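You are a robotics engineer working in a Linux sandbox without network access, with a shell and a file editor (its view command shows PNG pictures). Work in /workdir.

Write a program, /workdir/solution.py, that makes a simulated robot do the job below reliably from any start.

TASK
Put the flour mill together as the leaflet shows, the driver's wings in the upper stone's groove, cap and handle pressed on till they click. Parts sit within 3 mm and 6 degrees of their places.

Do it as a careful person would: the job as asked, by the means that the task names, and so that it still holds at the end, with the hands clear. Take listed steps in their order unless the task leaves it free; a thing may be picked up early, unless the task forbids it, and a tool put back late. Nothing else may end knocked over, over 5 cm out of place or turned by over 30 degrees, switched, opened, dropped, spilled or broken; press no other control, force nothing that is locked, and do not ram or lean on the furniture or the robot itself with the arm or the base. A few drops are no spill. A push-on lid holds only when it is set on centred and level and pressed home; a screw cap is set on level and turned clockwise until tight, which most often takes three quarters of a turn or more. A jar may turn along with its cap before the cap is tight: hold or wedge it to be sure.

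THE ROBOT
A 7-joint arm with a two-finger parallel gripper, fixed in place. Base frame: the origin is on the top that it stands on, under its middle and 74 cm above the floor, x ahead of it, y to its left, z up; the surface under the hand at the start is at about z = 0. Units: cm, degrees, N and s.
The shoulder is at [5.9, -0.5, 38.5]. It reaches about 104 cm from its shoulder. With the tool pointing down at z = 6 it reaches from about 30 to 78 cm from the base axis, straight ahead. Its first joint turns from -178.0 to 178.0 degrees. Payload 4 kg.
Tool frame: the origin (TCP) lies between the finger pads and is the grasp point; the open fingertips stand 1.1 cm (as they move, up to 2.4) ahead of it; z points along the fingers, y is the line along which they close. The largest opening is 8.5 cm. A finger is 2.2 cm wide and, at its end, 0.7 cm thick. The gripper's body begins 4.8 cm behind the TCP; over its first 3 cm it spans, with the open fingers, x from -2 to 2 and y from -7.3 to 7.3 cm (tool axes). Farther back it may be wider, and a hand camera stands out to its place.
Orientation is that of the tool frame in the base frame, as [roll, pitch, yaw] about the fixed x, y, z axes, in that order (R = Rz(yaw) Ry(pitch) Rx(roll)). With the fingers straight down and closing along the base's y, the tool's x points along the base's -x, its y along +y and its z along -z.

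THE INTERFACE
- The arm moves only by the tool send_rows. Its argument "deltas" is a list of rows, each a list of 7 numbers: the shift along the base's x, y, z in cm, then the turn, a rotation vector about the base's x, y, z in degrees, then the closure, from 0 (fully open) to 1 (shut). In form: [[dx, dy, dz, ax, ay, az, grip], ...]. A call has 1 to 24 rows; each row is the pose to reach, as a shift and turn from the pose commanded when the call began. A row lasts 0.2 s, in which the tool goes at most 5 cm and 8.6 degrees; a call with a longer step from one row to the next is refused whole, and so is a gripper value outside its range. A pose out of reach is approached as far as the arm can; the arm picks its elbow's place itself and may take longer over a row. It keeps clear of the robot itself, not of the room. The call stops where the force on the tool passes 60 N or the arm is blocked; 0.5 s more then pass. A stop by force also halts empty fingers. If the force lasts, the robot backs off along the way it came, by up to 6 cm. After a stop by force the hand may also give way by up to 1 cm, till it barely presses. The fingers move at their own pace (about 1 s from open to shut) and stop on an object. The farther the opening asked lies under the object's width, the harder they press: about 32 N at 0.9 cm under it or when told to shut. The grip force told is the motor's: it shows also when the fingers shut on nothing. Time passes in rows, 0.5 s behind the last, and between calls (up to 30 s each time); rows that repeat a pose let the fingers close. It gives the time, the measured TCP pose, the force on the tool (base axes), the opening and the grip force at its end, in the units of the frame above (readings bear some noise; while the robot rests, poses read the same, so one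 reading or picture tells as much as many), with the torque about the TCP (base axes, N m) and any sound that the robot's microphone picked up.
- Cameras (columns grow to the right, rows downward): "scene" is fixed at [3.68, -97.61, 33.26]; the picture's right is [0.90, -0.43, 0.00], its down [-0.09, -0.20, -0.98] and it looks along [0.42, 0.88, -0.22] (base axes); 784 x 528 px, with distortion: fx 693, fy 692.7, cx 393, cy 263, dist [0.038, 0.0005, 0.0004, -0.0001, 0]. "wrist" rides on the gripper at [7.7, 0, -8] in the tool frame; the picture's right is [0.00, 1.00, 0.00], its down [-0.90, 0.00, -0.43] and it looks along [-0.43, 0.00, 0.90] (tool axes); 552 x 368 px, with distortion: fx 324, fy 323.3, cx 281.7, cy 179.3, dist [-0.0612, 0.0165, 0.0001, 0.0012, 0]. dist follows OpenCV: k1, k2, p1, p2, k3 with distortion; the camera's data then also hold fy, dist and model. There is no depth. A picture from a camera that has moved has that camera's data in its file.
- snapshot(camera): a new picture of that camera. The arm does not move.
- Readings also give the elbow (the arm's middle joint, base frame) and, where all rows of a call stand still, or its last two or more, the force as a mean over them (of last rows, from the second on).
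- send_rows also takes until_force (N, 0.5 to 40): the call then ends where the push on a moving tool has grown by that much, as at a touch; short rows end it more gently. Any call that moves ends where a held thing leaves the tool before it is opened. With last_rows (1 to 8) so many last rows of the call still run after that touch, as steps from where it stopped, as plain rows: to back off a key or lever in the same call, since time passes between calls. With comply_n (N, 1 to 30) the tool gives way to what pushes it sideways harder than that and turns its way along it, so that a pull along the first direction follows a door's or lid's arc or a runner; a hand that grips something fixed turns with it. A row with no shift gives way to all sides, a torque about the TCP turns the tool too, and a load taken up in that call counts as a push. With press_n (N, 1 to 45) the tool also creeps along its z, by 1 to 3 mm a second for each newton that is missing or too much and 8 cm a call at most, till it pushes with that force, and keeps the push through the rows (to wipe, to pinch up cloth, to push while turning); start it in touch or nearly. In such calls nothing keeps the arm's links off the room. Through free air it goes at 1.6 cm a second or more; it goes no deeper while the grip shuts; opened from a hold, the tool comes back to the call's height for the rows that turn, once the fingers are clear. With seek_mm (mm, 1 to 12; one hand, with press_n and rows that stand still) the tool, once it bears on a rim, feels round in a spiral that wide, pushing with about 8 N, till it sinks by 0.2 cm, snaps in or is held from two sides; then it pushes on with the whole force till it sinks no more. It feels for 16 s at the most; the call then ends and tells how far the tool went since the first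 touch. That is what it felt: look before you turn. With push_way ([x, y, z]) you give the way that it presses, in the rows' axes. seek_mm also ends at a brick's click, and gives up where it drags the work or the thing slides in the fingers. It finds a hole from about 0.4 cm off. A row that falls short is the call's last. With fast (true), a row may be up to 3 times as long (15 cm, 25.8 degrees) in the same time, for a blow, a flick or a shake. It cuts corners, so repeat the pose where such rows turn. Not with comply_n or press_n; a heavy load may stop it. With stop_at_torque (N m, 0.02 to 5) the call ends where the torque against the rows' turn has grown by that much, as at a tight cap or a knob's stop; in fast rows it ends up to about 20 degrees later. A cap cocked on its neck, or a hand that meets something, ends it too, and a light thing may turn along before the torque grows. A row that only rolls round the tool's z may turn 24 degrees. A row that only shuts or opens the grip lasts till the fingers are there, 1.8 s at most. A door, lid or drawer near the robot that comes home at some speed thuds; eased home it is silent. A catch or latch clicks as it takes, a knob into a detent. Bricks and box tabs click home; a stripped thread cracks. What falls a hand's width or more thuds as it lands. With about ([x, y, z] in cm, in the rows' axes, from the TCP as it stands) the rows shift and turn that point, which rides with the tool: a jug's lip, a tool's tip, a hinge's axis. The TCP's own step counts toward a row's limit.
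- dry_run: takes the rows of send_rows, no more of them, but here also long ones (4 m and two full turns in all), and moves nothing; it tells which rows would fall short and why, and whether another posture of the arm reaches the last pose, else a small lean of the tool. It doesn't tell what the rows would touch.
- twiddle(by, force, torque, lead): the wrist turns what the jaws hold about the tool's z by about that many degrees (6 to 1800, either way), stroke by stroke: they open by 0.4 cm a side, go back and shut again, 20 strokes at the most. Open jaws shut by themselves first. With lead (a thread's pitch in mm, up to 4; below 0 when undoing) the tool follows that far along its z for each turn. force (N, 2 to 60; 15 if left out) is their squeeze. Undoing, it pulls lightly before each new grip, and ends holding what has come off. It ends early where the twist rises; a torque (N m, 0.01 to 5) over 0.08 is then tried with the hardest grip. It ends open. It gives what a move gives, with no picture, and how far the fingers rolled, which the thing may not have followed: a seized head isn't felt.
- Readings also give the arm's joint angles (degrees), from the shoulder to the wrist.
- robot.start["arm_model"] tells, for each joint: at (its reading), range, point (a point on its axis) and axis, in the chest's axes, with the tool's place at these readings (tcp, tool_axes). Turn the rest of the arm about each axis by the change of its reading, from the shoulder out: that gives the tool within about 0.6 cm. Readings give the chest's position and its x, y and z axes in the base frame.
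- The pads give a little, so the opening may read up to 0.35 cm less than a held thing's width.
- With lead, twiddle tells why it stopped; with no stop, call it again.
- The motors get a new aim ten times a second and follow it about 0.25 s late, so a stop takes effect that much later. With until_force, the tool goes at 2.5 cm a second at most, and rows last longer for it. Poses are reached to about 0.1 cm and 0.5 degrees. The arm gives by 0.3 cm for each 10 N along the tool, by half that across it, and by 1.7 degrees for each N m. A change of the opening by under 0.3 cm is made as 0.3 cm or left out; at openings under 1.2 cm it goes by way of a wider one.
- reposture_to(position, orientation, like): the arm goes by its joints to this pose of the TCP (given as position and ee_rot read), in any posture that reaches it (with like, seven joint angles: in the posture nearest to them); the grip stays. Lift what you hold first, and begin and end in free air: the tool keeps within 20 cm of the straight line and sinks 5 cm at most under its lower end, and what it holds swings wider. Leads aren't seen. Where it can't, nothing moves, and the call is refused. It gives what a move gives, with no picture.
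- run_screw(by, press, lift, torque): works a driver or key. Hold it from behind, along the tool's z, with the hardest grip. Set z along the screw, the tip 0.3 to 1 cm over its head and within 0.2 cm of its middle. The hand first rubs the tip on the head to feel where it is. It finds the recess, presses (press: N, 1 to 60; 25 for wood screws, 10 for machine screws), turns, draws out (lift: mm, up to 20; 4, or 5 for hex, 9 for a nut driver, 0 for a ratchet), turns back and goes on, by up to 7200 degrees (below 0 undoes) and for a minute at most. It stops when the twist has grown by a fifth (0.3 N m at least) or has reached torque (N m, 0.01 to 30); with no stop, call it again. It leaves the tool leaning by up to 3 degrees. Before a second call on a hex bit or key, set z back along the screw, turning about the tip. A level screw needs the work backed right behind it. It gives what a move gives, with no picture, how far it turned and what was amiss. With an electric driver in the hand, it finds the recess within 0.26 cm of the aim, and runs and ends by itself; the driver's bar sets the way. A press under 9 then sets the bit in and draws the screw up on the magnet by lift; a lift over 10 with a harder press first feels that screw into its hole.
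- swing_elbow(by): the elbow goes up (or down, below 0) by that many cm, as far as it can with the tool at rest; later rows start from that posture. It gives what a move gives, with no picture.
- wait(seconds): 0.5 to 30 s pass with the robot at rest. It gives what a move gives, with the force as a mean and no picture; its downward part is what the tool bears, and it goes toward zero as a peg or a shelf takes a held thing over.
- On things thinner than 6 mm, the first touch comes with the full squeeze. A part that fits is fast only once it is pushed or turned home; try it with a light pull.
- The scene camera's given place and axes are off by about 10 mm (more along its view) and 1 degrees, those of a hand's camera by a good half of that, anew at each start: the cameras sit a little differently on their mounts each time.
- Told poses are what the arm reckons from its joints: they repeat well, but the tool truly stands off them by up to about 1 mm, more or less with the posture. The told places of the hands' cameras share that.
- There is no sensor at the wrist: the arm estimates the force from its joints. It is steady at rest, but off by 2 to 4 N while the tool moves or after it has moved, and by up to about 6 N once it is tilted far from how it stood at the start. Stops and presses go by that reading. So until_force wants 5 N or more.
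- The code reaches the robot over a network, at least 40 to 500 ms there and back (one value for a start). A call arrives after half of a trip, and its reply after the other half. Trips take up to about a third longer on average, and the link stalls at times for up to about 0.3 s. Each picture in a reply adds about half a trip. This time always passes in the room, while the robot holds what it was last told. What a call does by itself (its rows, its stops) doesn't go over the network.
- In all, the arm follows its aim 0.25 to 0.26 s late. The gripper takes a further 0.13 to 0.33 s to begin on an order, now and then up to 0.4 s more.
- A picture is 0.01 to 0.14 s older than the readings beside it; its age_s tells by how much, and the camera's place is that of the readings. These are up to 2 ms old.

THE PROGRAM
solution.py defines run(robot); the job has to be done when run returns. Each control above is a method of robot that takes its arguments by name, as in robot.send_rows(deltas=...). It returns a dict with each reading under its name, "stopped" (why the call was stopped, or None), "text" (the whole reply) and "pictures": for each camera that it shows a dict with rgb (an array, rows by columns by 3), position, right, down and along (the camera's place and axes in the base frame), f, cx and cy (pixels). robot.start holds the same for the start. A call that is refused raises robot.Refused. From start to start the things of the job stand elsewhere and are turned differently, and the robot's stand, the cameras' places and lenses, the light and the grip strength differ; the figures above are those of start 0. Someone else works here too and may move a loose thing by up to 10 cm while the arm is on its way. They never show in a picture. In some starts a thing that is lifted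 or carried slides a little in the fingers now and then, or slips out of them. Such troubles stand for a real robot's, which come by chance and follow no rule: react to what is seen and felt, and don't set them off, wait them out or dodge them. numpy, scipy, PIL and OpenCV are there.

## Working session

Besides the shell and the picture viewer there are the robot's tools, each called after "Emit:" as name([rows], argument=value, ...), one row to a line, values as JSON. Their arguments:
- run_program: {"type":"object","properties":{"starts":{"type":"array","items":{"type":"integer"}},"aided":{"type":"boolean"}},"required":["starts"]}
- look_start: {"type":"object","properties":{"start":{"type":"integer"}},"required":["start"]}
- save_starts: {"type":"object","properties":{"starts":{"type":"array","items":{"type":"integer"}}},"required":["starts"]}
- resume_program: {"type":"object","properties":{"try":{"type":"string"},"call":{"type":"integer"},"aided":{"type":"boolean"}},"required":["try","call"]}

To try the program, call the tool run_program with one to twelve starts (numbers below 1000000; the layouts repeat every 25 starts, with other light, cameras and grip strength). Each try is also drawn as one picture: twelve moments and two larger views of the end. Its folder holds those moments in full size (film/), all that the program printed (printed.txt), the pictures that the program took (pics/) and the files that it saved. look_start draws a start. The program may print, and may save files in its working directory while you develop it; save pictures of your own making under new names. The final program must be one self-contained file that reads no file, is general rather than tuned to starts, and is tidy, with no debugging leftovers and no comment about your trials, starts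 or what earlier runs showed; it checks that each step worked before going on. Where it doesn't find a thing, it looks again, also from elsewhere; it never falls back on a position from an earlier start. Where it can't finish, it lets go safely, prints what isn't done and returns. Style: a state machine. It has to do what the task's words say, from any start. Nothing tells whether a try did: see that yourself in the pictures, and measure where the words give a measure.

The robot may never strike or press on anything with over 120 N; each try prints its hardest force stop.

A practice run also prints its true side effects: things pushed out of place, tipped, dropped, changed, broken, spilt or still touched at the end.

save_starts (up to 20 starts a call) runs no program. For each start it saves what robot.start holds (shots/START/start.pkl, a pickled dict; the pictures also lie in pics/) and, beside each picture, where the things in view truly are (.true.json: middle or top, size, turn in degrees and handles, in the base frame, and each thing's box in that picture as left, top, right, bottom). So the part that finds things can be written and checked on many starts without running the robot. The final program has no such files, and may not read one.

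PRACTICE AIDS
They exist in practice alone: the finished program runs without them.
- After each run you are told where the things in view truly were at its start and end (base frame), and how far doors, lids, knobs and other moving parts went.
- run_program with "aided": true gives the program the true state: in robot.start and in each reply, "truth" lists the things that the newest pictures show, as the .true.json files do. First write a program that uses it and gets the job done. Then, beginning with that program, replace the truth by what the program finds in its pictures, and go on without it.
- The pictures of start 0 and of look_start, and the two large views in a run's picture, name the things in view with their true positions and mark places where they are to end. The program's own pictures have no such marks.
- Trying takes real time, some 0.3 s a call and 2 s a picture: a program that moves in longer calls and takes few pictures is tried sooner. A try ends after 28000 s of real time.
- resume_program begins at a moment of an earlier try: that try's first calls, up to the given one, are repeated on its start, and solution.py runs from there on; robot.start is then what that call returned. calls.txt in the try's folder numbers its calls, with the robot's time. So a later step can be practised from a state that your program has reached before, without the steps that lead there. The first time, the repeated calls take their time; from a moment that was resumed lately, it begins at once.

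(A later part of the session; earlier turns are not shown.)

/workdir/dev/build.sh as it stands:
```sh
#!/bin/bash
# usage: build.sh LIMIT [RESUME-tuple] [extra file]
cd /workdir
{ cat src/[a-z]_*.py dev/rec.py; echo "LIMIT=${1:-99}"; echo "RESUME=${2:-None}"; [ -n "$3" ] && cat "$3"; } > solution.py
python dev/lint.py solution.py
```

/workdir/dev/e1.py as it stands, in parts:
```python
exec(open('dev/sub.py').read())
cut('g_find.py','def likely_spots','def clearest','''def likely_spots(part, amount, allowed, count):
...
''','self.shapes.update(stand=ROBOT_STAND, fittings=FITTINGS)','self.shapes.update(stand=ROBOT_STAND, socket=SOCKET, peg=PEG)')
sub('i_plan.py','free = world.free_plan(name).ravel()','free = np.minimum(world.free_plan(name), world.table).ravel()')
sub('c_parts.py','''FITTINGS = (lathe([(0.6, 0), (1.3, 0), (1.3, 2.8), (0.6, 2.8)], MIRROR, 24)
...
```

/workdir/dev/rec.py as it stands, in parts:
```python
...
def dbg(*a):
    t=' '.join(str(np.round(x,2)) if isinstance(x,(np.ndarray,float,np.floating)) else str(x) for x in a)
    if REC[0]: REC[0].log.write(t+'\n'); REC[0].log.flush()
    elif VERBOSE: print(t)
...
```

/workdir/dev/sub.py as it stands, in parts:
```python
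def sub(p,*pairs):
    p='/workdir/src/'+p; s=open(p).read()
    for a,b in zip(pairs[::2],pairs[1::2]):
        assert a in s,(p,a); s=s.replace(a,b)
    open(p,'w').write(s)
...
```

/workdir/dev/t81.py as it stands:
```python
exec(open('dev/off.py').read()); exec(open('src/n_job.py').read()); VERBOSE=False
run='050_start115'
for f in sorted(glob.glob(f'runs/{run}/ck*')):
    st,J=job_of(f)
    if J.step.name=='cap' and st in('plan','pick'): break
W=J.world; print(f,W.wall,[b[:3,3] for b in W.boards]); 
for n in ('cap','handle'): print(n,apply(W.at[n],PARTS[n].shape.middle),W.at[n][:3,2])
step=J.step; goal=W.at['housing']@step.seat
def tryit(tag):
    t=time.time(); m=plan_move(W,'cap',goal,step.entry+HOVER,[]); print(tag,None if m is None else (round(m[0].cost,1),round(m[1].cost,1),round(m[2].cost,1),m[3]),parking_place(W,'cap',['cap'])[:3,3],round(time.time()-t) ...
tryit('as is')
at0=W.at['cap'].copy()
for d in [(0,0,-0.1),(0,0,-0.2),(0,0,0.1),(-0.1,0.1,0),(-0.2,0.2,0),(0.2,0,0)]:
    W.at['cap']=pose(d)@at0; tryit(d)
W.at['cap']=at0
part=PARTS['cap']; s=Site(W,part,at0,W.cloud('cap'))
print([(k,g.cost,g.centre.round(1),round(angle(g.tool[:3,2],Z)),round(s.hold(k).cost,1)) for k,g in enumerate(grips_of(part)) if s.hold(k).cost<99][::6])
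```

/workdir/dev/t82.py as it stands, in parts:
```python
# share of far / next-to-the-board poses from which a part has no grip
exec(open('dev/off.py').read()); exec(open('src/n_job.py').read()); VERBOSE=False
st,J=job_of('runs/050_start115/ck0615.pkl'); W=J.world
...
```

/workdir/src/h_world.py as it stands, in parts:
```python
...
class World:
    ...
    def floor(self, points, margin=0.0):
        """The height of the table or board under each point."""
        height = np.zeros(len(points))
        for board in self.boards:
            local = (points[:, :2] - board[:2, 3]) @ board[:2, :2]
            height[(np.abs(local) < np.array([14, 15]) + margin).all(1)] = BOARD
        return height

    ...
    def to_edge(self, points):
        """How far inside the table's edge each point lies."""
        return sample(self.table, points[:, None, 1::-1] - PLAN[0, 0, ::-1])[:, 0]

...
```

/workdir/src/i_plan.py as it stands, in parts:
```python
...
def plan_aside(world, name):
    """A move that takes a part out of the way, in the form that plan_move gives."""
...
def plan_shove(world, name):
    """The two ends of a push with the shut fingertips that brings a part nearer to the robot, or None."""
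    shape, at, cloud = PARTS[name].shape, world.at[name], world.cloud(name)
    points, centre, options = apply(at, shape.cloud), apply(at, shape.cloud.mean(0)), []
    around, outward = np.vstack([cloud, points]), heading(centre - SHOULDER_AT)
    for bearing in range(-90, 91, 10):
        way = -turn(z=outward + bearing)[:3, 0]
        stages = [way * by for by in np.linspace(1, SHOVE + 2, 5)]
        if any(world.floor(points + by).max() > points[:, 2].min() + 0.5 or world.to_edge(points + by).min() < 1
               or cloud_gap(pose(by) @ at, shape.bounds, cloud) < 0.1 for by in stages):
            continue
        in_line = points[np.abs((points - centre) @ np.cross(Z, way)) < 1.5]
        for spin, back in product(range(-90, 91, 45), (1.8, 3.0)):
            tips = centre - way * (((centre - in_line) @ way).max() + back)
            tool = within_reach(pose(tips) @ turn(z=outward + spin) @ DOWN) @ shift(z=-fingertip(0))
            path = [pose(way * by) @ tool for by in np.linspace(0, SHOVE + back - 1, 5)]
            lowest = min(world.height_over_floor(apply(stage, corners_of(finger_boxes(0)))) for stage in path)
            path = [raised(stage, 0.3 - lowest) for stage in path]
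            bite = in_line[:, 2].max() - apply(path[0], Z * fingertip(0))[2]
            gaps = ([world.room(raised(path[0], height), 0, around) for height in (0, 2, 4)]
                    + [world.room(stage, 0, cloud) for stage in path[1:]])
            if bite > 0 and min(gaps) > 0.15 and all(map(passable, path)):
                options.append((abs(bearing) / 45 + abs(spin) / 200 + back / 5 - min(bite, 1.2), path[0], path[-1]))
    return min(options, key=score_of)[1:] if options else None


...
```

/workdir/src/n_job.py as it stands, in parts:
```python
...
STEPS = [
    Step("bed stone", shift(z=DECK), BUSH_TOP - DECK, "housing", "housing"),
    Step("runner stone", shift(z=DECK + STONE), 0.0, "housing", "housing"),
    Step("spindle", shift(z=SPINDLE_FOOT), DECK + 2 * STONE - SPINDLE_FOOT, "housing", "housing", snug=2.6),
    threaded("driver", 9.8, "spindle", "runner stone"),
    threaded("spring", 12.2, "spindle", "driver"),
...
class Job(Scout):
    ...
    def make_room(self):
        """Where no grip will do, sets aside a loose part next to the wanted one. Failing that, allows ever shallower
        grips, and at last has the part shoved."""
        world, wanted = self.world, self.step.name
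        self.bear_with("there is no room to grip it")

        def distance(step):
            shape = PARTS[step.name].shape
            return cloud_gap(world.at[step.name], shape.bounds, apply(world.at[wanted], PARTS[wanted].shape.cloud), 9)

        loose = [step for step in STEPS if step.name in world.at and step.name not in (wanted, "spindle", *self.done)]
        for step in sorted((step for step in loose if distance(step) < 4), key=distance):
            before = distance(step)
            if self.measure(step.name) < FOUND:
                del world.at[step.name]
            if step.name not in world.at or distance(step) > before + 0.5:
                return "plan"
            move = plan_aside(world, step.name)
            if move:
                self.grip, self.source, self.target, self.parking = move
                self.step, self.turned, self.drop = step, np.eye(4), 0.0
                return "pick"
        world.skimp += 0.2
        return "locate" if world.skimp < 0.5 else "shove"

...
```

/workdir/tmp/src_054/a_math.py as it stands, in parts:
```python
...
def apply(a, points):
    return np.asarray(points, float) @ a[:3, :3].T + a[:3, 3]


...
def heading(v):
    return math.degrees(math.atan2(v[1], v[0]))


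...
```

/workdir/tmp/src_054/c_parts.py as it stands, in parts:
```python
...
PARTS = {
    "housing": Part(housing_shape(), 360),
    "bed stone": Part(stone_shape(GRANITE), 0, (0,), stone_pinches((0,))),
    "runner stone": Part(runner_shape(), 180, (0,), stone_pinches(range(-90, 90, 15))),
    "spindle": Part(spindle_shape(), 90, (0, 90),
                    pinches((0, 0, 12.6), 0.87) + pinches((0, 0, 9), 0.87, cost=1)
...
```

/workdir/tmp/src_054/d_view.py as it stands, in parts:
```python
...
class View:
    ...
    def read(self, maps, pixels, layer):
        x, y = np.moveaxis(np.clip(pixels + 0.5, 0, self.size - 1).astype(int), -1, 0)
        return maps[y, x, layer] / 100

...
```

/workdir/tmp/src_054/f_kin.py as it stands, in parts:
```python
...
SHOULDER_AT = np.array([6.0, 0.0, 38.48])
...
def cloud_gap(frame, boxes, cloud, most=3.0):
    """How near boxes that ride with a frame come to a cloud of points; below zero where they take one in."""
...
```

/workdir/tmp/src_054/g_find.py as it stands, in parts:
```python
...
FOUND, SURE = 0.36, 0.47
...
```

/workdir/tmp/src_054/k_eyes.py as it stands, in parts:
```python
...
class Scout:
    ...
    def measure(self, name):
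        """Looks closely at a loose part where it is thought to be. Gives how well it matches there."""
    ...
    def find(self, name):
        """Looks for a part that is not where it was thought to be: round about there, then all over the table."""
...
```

```bash
cd /workdir && cat > dev/x_lab3.py <<'EOF'
class Lab(Job):
    todo=['cap','handle','bar','spring']
    def locate(self):
        self.passed_over=('housing',)
        name=self.step.name
        if name!='bed stone':
            dbg('LAB after',name,self.measure(name)>FOUND or self.find(name), name in self.world.at and apply(self.world.at[name],PARTS[name].shape.middle))
        if not self.todo: return 'end'
        name,*self.todo=self.todo; self.step=next(s for s in STEPS if s.name==name)
        if not (name in self.world.at and self.measure(name)>FOUND or self.find(name)): return 'locate'
        dbg('LAB before',name,apply(self.world.at[name],PARTS[name].shape.middle),self.world.at[name][:3,2])
        return 'shove'
def dev_main(robot): Lab(robot).run()
EOF
sed -i 's/^tryit(.as is.)/pass/; s/^for d in \[.*/for d,W.skimp in [((0,0,-0.1),0.2),((0,0,-0.2),0.2),((0,0,-0.2),0.4),((-0.2,0.2,-0.2),0.4)]:/; /^part=PARTS/d; /^print(\[(k,g/d' dev/t81.py; python dev/t81.py; dev/build.sh 99 None dev/x_lab3.py
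```

```text
runs/050_start115/ck0615.pkl (array([ 0.67,  0.74, -0.  ]), np.float64(88.04264024864767)) [array([71.2 ,  7.32, -0.09]), array([ 34.68, -30.35,  -0.12])]
cap [89.95  2.99  1.15] [ 0.71 -0.7   0.1 ]
handle [85.3  -2.36  1.06] [0.95 0.3  0.08]
(0, 0, -0.1) (3.2, np.float64(2.5), np.float64(0.3), True) [62.  6.  1.] 23
(0, 0, -0.2) (3.2, np.float64(3.6), np.float64(0.3), True) [62.  6.  1.] 24
(0, 0, -0.2) (3.2, np.float64(1.7), 0.2, True) [62.  6.  1.] 26
(-0.2, 0.2, -0.2) None [62.  6.  1.] 25
lint done
```

Emit:
run_program(starts=[40,41,43,44], aided=true)

```text
start 40: the program ran to its end; ended at 589 s after 208 calls; force stops 0; side effects: none; picture: runs/057_start40/film.png
truly, at the start (base frame, cm): flour mill housing middle [51.4, -11.3, 3.5], turned 48.0 degrees; bed stone middle [49.4, -33.1, 2.1], turned -61.0 degrees; runner stone middle [34.9, -50.4, 1.9], turned -77.0 degrees; wooden hoop middle [21.0, -26.2, 3.7], turned -171.0 degrees; flour drawer middle [35.6, -20.6, 2.9], turned 45.0 degrees; spindle middle [67.5, 19.4, 8.8], turned 45.0 degrees; winged driver middle [70.1, 0.2, 2.2], turned -166.0 degrees; short spring middle [71.1, 13.1, 2.6], turned 45.0 degrees; hopper middle [60.8, 7.8, 3.3], turned 45.0 degrees; bearing bar middle [75.9, -8.0, 1.9], turned -124.0 degrees; mill crank middle [77.8, 9.9, 2.5], turned 45.0 degrees; crank handle middle [85.3, -2.2, 1.2], turned -74.0 degrees; spindle cap middle [90.0, 3.1, 1.1], turned -134.0 degrees; millstone board middle [34.7, -30.3, 0.5], turned 45.0 degrees; hopper board middle [71.1, 7.4, 1.9], turned 45.0 degrees; flour mill leaflet middle [36.5, 11.8, 13.3], turned 45.0 degrees
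truly, at the end (base frame, cm): flour mill housing middle [51.4, -11.3, 3.5], turned 48.0 degrees; bed stone middle [49.4, -33.1, 2.1], turned -61.0 degrees; runner stone middle [34.9, -50.4, 1.9], turned -77.0 degrees; wooden hoop middle [21.0, -26.2, 3.7], turned -171.0 degrees; flour drawer middle [35.6, -20.6, 2.9], turned 45.0 degrees; spindle middle [67.5, 19.4, 8.8], turned 45.0 degrees; winged driver middle [70.1, 0.2, 2.2], turned -166.0 degrees; short spring middle [71.1, 13.1, 2.6], turned 45.0 degrees; hopper middle [60.8, 7.8, 3.3], turned 45.0 degrees; bearing bar middle [70.7, -6.6, 1.5], turned -116.0 degrees; mill crank middle [77.8, 9.9, 2.5], turned 45.0 degrees; crank handle middle [83.3, -6.3, 1.2], turned -71.0 degrees; spindle cap middle [90.5, -1.7, 1.1], turned -143.0 degrees; hopper board middle [71.1, 7.4, 1.9], turned 45.0 degrees; flour mill leaflet middle [36.5, 11.8, 13.3], turned 45.0 degrees

start 41: the program ran to its end; ended at 550 s after 199 calls; force stops 0; side effects: none; picture: runs/057_start41/film.png
truly, at the start (base frame, cm): flour mill housing middle [55.0, -14.0, 3.5], turned 42.0 degrees; bed stone middle [43.4, -39.1, 2.1], turned 140.0 degrees; runner stone middle [29.9, -42.2, 2.1], turned -52.0 degrees; wooden hoop middle [14.0, -27.6, 3.5], turned 40.0 degrees; flour drawer middle [29.7, -19.4, 2.9], turned 15.0 degrees; spindle middle [67.5, 19.4, 8.8], turned 45.0 degrees; winged driver middle [69.4, 1.9, 2.2], turned -173.0 degrees; short spring middle [76.2, 16.5, 2.6], turned -96.0 degrees; hopper middle [60.8, 7.8, 3.3], turned 45.0 degrees; bearing bar middle [78.3, -3.8, 1.4], turned -49.0 degrees; mill crank middle [77.8, 9.9, 2.5], turned 45.0 degrees; crank handle middle [79.1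, 1.7, 2.2], turned -92.0 degrees; spindle cap middle [87.3, 4.0, 2.0], turned -135.0 degrees; flour mill leaflet middle [34.2, 12.3, 13.3], turned 40.0 degrees; hopper board middle [71.1, 7.4, 1.9], turned 45.0 degrees; millstone board middle [31.0, -32.7, 0.5], turned 43.0 degrees
truly, at the end (base frame, cm): flour mill housing middle [55.0, -14.0, 3.5], turned 42.0 degrees; bed stone middle [43.4, -39.1, 2.1], turned 140.0 degrees; runner stone middle [29.9, -42.2, 2.1], turned -52.0 degrees; wooden hoop middle [14.0, -27.6, 3.5], turned 40.0 degrees; flour drawer middle [29.7, -19.4, 2.9], turned 15.0 degrees; spindle middle [67.5, 19.4, 8.8], turned 45.0 degrees; winged driver middle [69.4, 1.9, 2.2], turned -173.0 degrees; short spring middle [72.9, 11.1, 2.6], turned -104.0 degrees; hopper middle [60.8, 7.8, 3.3], turned 45.0 degrees; bearing bar middle [78.3, -3.8, 1.4], turned -49.0 degrees; mill crank middle [77.8, 9.9, 2.5], turned 45.0 degrees; crank handle middle [79.1, 1.7, 2.2], turned -92.0 degrees; spindle cap middle [82.4, 7.4, 2.0], turned -140.0 degrees; hopper board middle [71.1, 7.4, 1.9], turned 45.0 degrees; flour mill leaflet middle [34.2, 12.3, 13.3], turned 40.0 degrees

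start 43: the program ran to its end; ended at 558 s after 215 calls; force stops 0; side effects: none; picture: runs/057_start43/film.png
truly, at the start (base frame, cm): flour mill housing middle [53.4, 10.2, 3.5], turned 127.0 degrees; bed stone middle [75.0, 0.2, 2.1], turned 140.0 degrees; runner stone middle [85.5, -11.5, 2.1], turned -77.0 degrees; wooden hoop middle [75.2, -24.7, 3.7], turned 22.0 degrees; flour drawer middle [69.2, -10.7, 2.9], turned -55.0 degrees; spindle middle [23.0, 25.1, 8.8], turned 135.0 degrees; winged driver middle [52.2, 31.3, 2.2], turned 138.0 degrees; short spring middle [47.7, 39.8, 1.6], turned -74.0 degrees; hopper middle [32.7, 21.1, 3.3], turned -39.0 degrees; bearing bar middle [43.9, 29.8, 1.9], turned -33.0 degrees; mill crank middle [29.1, 36.5, 2.5], turned -25.0 degrees; crank handle middle [39.2, 38.5, 3.3], turned 135.0 degrees; spindle cap middle [42.5, 44.1, 1.0], turned 46.0 degrees; hopper board middle [35.0, 28.6, 1.9], turned 135.0 degrees; flour mill leaflet middle [35.6, -11.1, 13.3], turned 135.0 degrees
truly, at the end (base frame, cm): flour mill housing middle [53.4, 10.2, 3.5], turned 127.0 degrees; bed stone middle [75.0, 0.2, 2.1], turned 140.0 degrees; runner stone middle [85.5, -11.5, 2.1], turned -77.0 degrees; wooden hoop middle [75.2, -24.7, 3.7], turned 22.0 degrees; flour drawer middle [69.2, -10.7, 2.9], turned -55.0 degrees; spindle middle [23.0, 25.1, 8.8], turned 135.0 degrees; winged driver middle [52.2, 31.3, 2.2], turned 138.0 degrees; short spring middle [52.2, 35.2, 1.6], turned -65.0 degrees; hopper middle [32.7, 21.1, 3.3], turned -39.0 degrees; bearing bar middle [40.2, 27.2, 1.9], turned -44.0 degrees; mill crank middle [28.9, 36.4, 2.5], turned -28.0 degrees; crank handle middle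 [35.4, 35.8, 2.2], turned -37.0 degrees; spindle cap middle [42.5, 44.1, 1.0], turned 46.0 degrees; hopper board middle [35.0, 28.6, 1.9], turned 135.0 degrees; bakery box front wall middle [43.7, 25.3, -21.9], turned to 0.0 degrees (shut 90.0, open 0.0)
truly, parts that move: bakery box front wall turns from 90 (shut) to 0 (open) degrees: 0 at the start, 0 to 0 on the way, 0 at the end

start 44: the program ran to its end; ended at 493 s after 204 calls; force stops 0; side effects: none; picture: runs/057_start44/film.png
truly, at the start (base frame, cm): flour mill housing middle [45.9, -7.5, 3.5], turned 46.0 degrees; bed stone middle [40.8, -26.8, 2.1], turned 134.0 degrees; runner stone middle [32.4, -37.5, 2.1], turned -56.0 degrees; wooden hoop middle [12.7, -27.3, 3.7], turned 155.0 degrees; flour drawer middle [26.2, -10.6, 2.9], turned 179.0 degrees; spindle middle [60.5, 26.5, 8.8], turned 45.0 degrees; winged driver middle [60.5, 6.7, 2.2], turned 45.0 degrees; short spring middle [70.7, 7.5, 2.6], turned -27.0 degrees; hopper middle [53.7, 14.8, 3.3], turned 45.0 degrees; bearing bar middle [64.9, -3.0, 1.4], turned -90.0 degrees; mill crank middle [70.7, 17.0, 2.5], turned 45.0 degrees; crank handle middle [67.6, 24.1, 2.2], turned 129.0 degrees; spindle cap middle [78.3, 5.7, 1.4], turned 112.0 degrees; flour mill leaflet middle [29.4, 17.8, 13.3], turned 44.0 degrees; hopper board middle [64.0, 14.5, 1.9], turned 45.0 degrees
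truly, at the end (base frame, cm): flour mill housing middle [45.9, -7.5, 3.5], turned 46.0 degrees; bed stone middle [40.8, -26.8, 2.1], turned 134.0 degrees; runner stone middle [32.4, -37.5, 2.1], turned -56.0 degrees; wooden hoop middle [12.7, -27.3, 3.7], turned 155.0 degrees; flour drawer middle [26.2, -10.6, 2.9], turned 179.0 degrees; spindle middle [60.5, 26.5, 8.8], turned 45.0 degrees; winged driver middle [60.5, 6.7, 2.2], turned 45.0 degrees; short spring middle [64.8, 6.2, 2.6], turned -47.0 degrees; hopper middle [53.7, 14.8, 3.3], turned 45.0 degrees; bearing bar middle [64.9, -3.0, 1.4], turned -90.0 degrees; mill crank middle [70.7, 17.0, 2.5], turned 45.0 degrees; crank handle middle [67.6, 24.1, 2.2], turned 129.0 degrees; spindle cap middle [77.0, 1.2, 1.0], turned 129.0 degrees; hopper board middle [64.0, 14.5, 1.9], turned 45.0 degrees; flour mill leaflet middle [29.4, 17.8, 13.3], turned 44.0 degrees
```

```bash
cd /workdir && for s in 40 41 43 44; do echo "-- $s"; grep -E "^LAB|^shoved|^!!" runs/057_start$s/log.txt | cut -c1-200; done
```

```text
-- 40
LAB before cap [90.03  3.12  1.27] [ 0.74 -0.67 -0.03]
shoved [  4.35  83.46   3.94  -0.   -22.59  -2.03] [-0.91 -6.74  0.  ] None [0.3 3.5 2.6]
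LAB after cap True [90.58 -1.68  1.28]
LAB before handle [85.34 -2.26  1.36] [0.94 0.33 0.08]
shoved [  0.93  80.6    3.91   0.   -16.22  -2.67] [-3.58 -5.78  0.  ] None [2.  4.  4.4]
LAB after handle True [83.34 -6.35  1.42]
LAB before bar [75.96 -8.05  1.95] [ 0. -0.  1.]
shoved [-6.55 74.11  3.74 -0.   -2.63  0.  ] [-6.76  0.78  0.  ] None [ 0.8  0.2 -0.1]
LAB after bar True [70.81 -6.66  1.57]
LAB before spring [71.12 13.1   2.65] [-0.  0.  1.]
LAB after spring True [71.19 13.07  2.55]
-- 41
LAB before cap [87.29  3.91  1.96] [-0.  0.  1.]
shoved [  2.42  83.32   3.93   0.   -22.21   0.34] [-6.75  0.86  0.  ] None [ 2.9 -0.3  0. ]
LAB after cap True [82.31  7.38  1.69]
LAB before handle [79.07  1.61  2.19] [0.93 0.35 0.07]
LAB after handle True [79.06  1.6   2.21]
LAB before bar [78.37 -3.86  1.31] [ 0.03 -0.09  1.  ]
LAB after bar True [78.34 -3.86  1.36]
LAB before spring [76.14 16.45  2.46] [ 0. -0.  1.]
shoved [ 14.87  73.8    3.74  -0.    -1.95 -46.66] [-3.07 -6.07  0.  ] None [ 2.2 -0.8 -0.2]
LAB after spring True [72.87 11.02  2.35]
-- 43
LAB before cap [42.56 44.1   1.01] [-0. -0.  1.]
LAB after cap True [42.56 44.12  1.02]
LAB before handle [39.3  38.58  3.38] [-0. -0.  1.]
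shoved [50.73 54.99  3.69  0.    0.   -1.52] [-2.84 -7.48  0.  ] None [ 0.1  2.7 -0.3]
LAB after handle True [35.44 35.9   2.23]
LAB before bar [44.01 29.82  1.9 ] [-0. -0.  1.]
shoved [36.49 52.46  3.69  0.    0.    1.65] [-6.46 -2.12  0.  ] None [ 0.3  0.  -1.1]
LAB after bar True [40.3  27.26  1.84]
LAB before spring [47.74 39.86  1.48] [0. 0. 1.]
shoved [46.46 57.79  2.69  0.    0.   -2.78] [ 4.7  -4.92  0.  ] None [-0.5  0.6  0. ]
LAB after spring True [52.2  35.31  1.55]
-- 44
LAB before cap [78.26  5.93  1.44] [ 0.32 -0.36  0.88]
shoved [ 6.56 74.19  3.75  0.   -2.97 -1.74] [-3.92 -5.56  0.  ] None [ 0.6  0.1 -0.1]
LAB after cap True [77.    1.3   0.98]
LAB before handle [67.5  24.28  2.24] [0.96 0.28 0.09]
LAB after handle True [67.48 24.28  2.26]
LAB before bar [64.89 -2.9   1.41] [-0.02 -0.09  1.  ]
LAB after bar True [64.9  -2.89  1.41]
LAB before spring [70.7   7.64  2.61] [0. 0. 1.]
shoved [ 7.15 67.91  3.69  0.    0.   -0.41] [-6.51 -1.96  0.  ] None [2.  0.9 1.7]
LAB after spring True [64.73  6.4   2.67]
```

View /workdir/runs/057_start40/film.png

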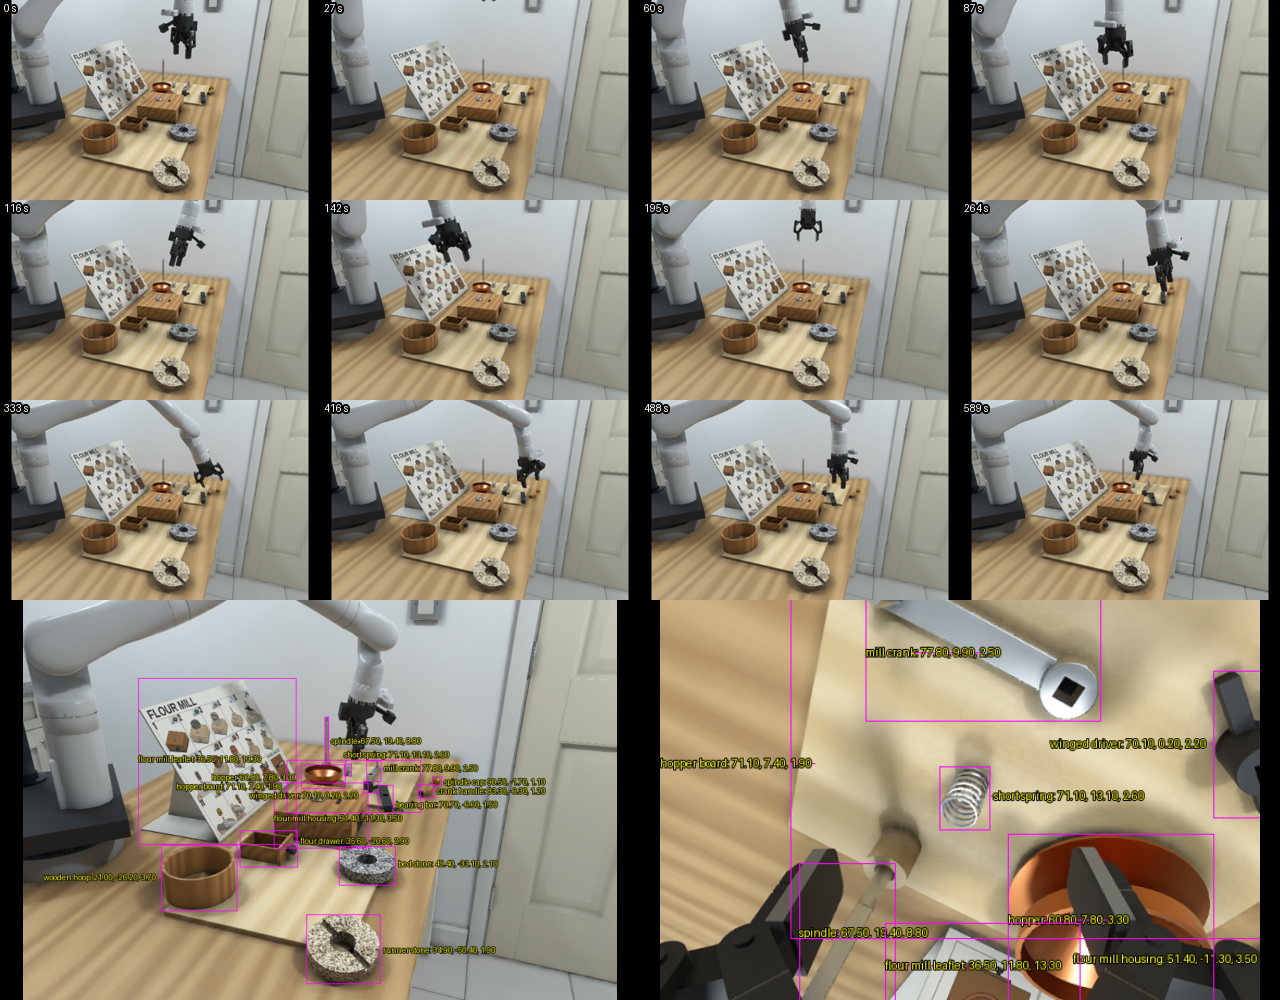

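```bash
cd /workdir && python - <<'EOF'
exec(open('dev/sub.py').read())
sub('i_plan.py','''    around, outward = np.vstack([cloud, points]), heading(centre - SHOULDER_AT)
''','''    around, outward = np.vstack([cloud, points]), heading(centre - SHOULDER_AT)
    step_up, brink = points[:, 2].min() + 0.5, min(world.to_edge(points).min() - 1.5, 5)
''','''world.floor(points + by).max() > points[:, 2].min() + 0.5 or world.to_edge(points + by).min() < 1''',
'''world.floor(points + by).max() > step_up or world.to_edge(points + by).min() < brink''',
'''for bearing in range(-90, 91, 10):
        way = -turn''','''for bearing in range(-90, 91, 5):
        way = -turn''')
sub('n_job.py','if distance(step) < 4), key','if distance(step) < 4 + 10 * world.skimp), key')
EOF
cat >> dev/t81.py <<'EOF'
print('edge',W.to_edge(apply(at0,PARTS['cap'].shape.cloud)).min(),'handle',cloud_gap(W.at['handle'],PARTS['handle'].shape.bounds,apply(at0,PARTS['cap'].shape.cloud),9))
e=plan_shove(W,'cap'); print(e and (e[1]-e[0])[:3,3]); W.skimp=0.2; print(plan_aside(W,'handle') is not None); del W.at['handle']; e=plan_shove(W,'cap'); print(e and (e[1]-e[0])[:3,3])
EOF
sed -i 's/^for d,W.skimp in .*/for d in []:/' dev/t81.py; python dev/t81.py
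(timeout 500 python dev/t82.py 60 cap driver bar > tmp/a1.txt 2>&1 & timeout 500 python dev/t82.py 60 spring crank > tmp/a2.txt 2>&1 & wait); cat tmp/a1.txt tmp/a2.txt | grep -v lift; dev/final.sh
```

```text
runs/050_start115/ck0615.pkl (array([ 0.67,  0.74, -0.  ]), np.float64(88.04264024864767)) [array([71.2 ,  7.32, -0.09]), array([ 34.68, -30.35,  -0.12])]
cap [89.95  2.99  1.15] [ 0.71 -0.7   0.1 ]
handle [85.3  -2.36  1.06] [0.95 0.3  0.08]
edge 8.031651 handle 3.3402180573722395
None
True
[-4.62 -4.99  0.  ]
   cap 16 rest 1 r 90.6 edge 0.9 axis [0.93 0.37 0.  ] shove [-5.1 -4.5] [  3.  86.   3.  -0. -28. -46.] 0.2s
   cap 38 rest 1 r 86.8 edge 0.3 axis [0.12 0.99 0.  ] shove [-4.9 -4.8] [  1.  82.   3.  -0. -20. -47.] 0.2s
cap 2 of 60 35
   driver 8 rest 1 r 90.6 edge 0.4 axis [ 0.86 -0.51  0.  ] shove [-4.7 -4.9] [  4.  87.   3.   0. -31.  -2.] 0.2s
   driver 25 rest 2 r 90.5 edge 0.5 axis [ 0.  0. -1.] shove [-5.   4.6] [  5.  87.   3.   0. -31.   3.] 0.5s
   driver 32 rest 1 r 89.8 edge 1.0 axis [ 0.86 -0.51  0.  ] shove [-5.2 -4.4] [  3.  86.   3.   0. -30.  -2.] 0.2s
driver 3 of 60 12
   bar 1 rest 2 r 91.0 edge 2.2 axis [-0.81 -0.58  0.  ] shove [-6.9  4.1] [  6.  90.   3.   0. -40.   3.] 0.5s
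   bar 4 rest 3 r 82.6 edge 0.7 axis [ 0.  0. -1.] shove [-4.1  5.4] [ 12.  79.   3.   0. -13.   5.] 0.4s
   bar 9 rest 2 r 91.3 edge 0.5 axis [-0.99 -0.16  0.  ] NO SHOVE
   bar 31 rest 3 r 91.0 edge 1.2 axis [-0.  0. -1.] shove [-6.  -5.3] [  5.  90.   3.   0. -41.  -4.] 0.2s
   bar 35 rest 3 r 92.4 edge 0.7 axis [-0.  0. -1.] NO SHOVE
   bar 37 rest 2 r 82.7 edge 0.4 axis [-0.83 -0.56  0.  ] shove [-4.9  4.7] [ 12.  80.   3.   0. -15. -40.] 0.4s
   bar 44 rest 0 r 90.9 edge 0.4 axis [0. 0. 1.] NO SHOVE
   bar 53 rest 0 r 92.2 edge 0.5 axis [0. 0. 1.] NO SHOVE
   bar 58 rest 0 r 83.1 edge -1 axis [0. 0. 1.] shove [-6.8 -0.6] [  5.  79.   4.   0. -14.   0.] 1.9s
bar 9 of 60 9
   spring 8 rest 1 r 83.0 edge 0.3 axis [-0.87 -0.5   0.  ] shove [-4.7 -4.9] [ -1.  79.   3.   0. -13. -47.] 0.3s
   spring 24 rest 1 r 92.3 edge 0.9 axis [0.17 0.99 0.  ] shove [-5.9 -5.4] [  4.  89.   3.  -0. -36.  -2.] 0.2s
   spring 38 rest 1 r 90.5 edge 0.6 axis [ 0.76 -0.65  0.  ] shove [-5.   4.6] [  6.  86.   3.  -0. -28. -43.] 0.7s
   spring 40 rest 1 r 90.8 edge 0.4 axis [ 0.24 -0.97  0.  ] shove [-4.7 -4.9] [  3.  86.   3.   0. -29.  -2.] 0.2s
spring 4 of 60 34
   crank 4 rest 2 r 85.3 edge -1 axis [0.95 0.33 0.  ] shove [-6.8 -0.8] [  7.  80.   4.   0. -15.   0.] 1.9s
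   crank 20 rest 2 r 86.6 edge 0.6 axis [0.9  0.44 0.  ] shove [-4.7  4.9] [ 10.  83.   3.   0. -21.   4.] 0.4s
   crank 23 rest 3 r 90.1 edge 0.2 axis [ 0.45  0.46 -0.77] shove [-4.6  5. ] [  4.  87.   4.  -0. -30.   3.] 0.4s
   crank 37 rest 4 r 92.2 edge 0.3 axis [ 0.64 -0.01 -0.77] NO SHOVE
crank 4 of 60 11
unused: []
long lines: []
lint done
2570 solution.py
```

```bash
cd /workdir && cp solution.py tmp/final_058.py && python -c "import solution"
```

```text
(no output)
```

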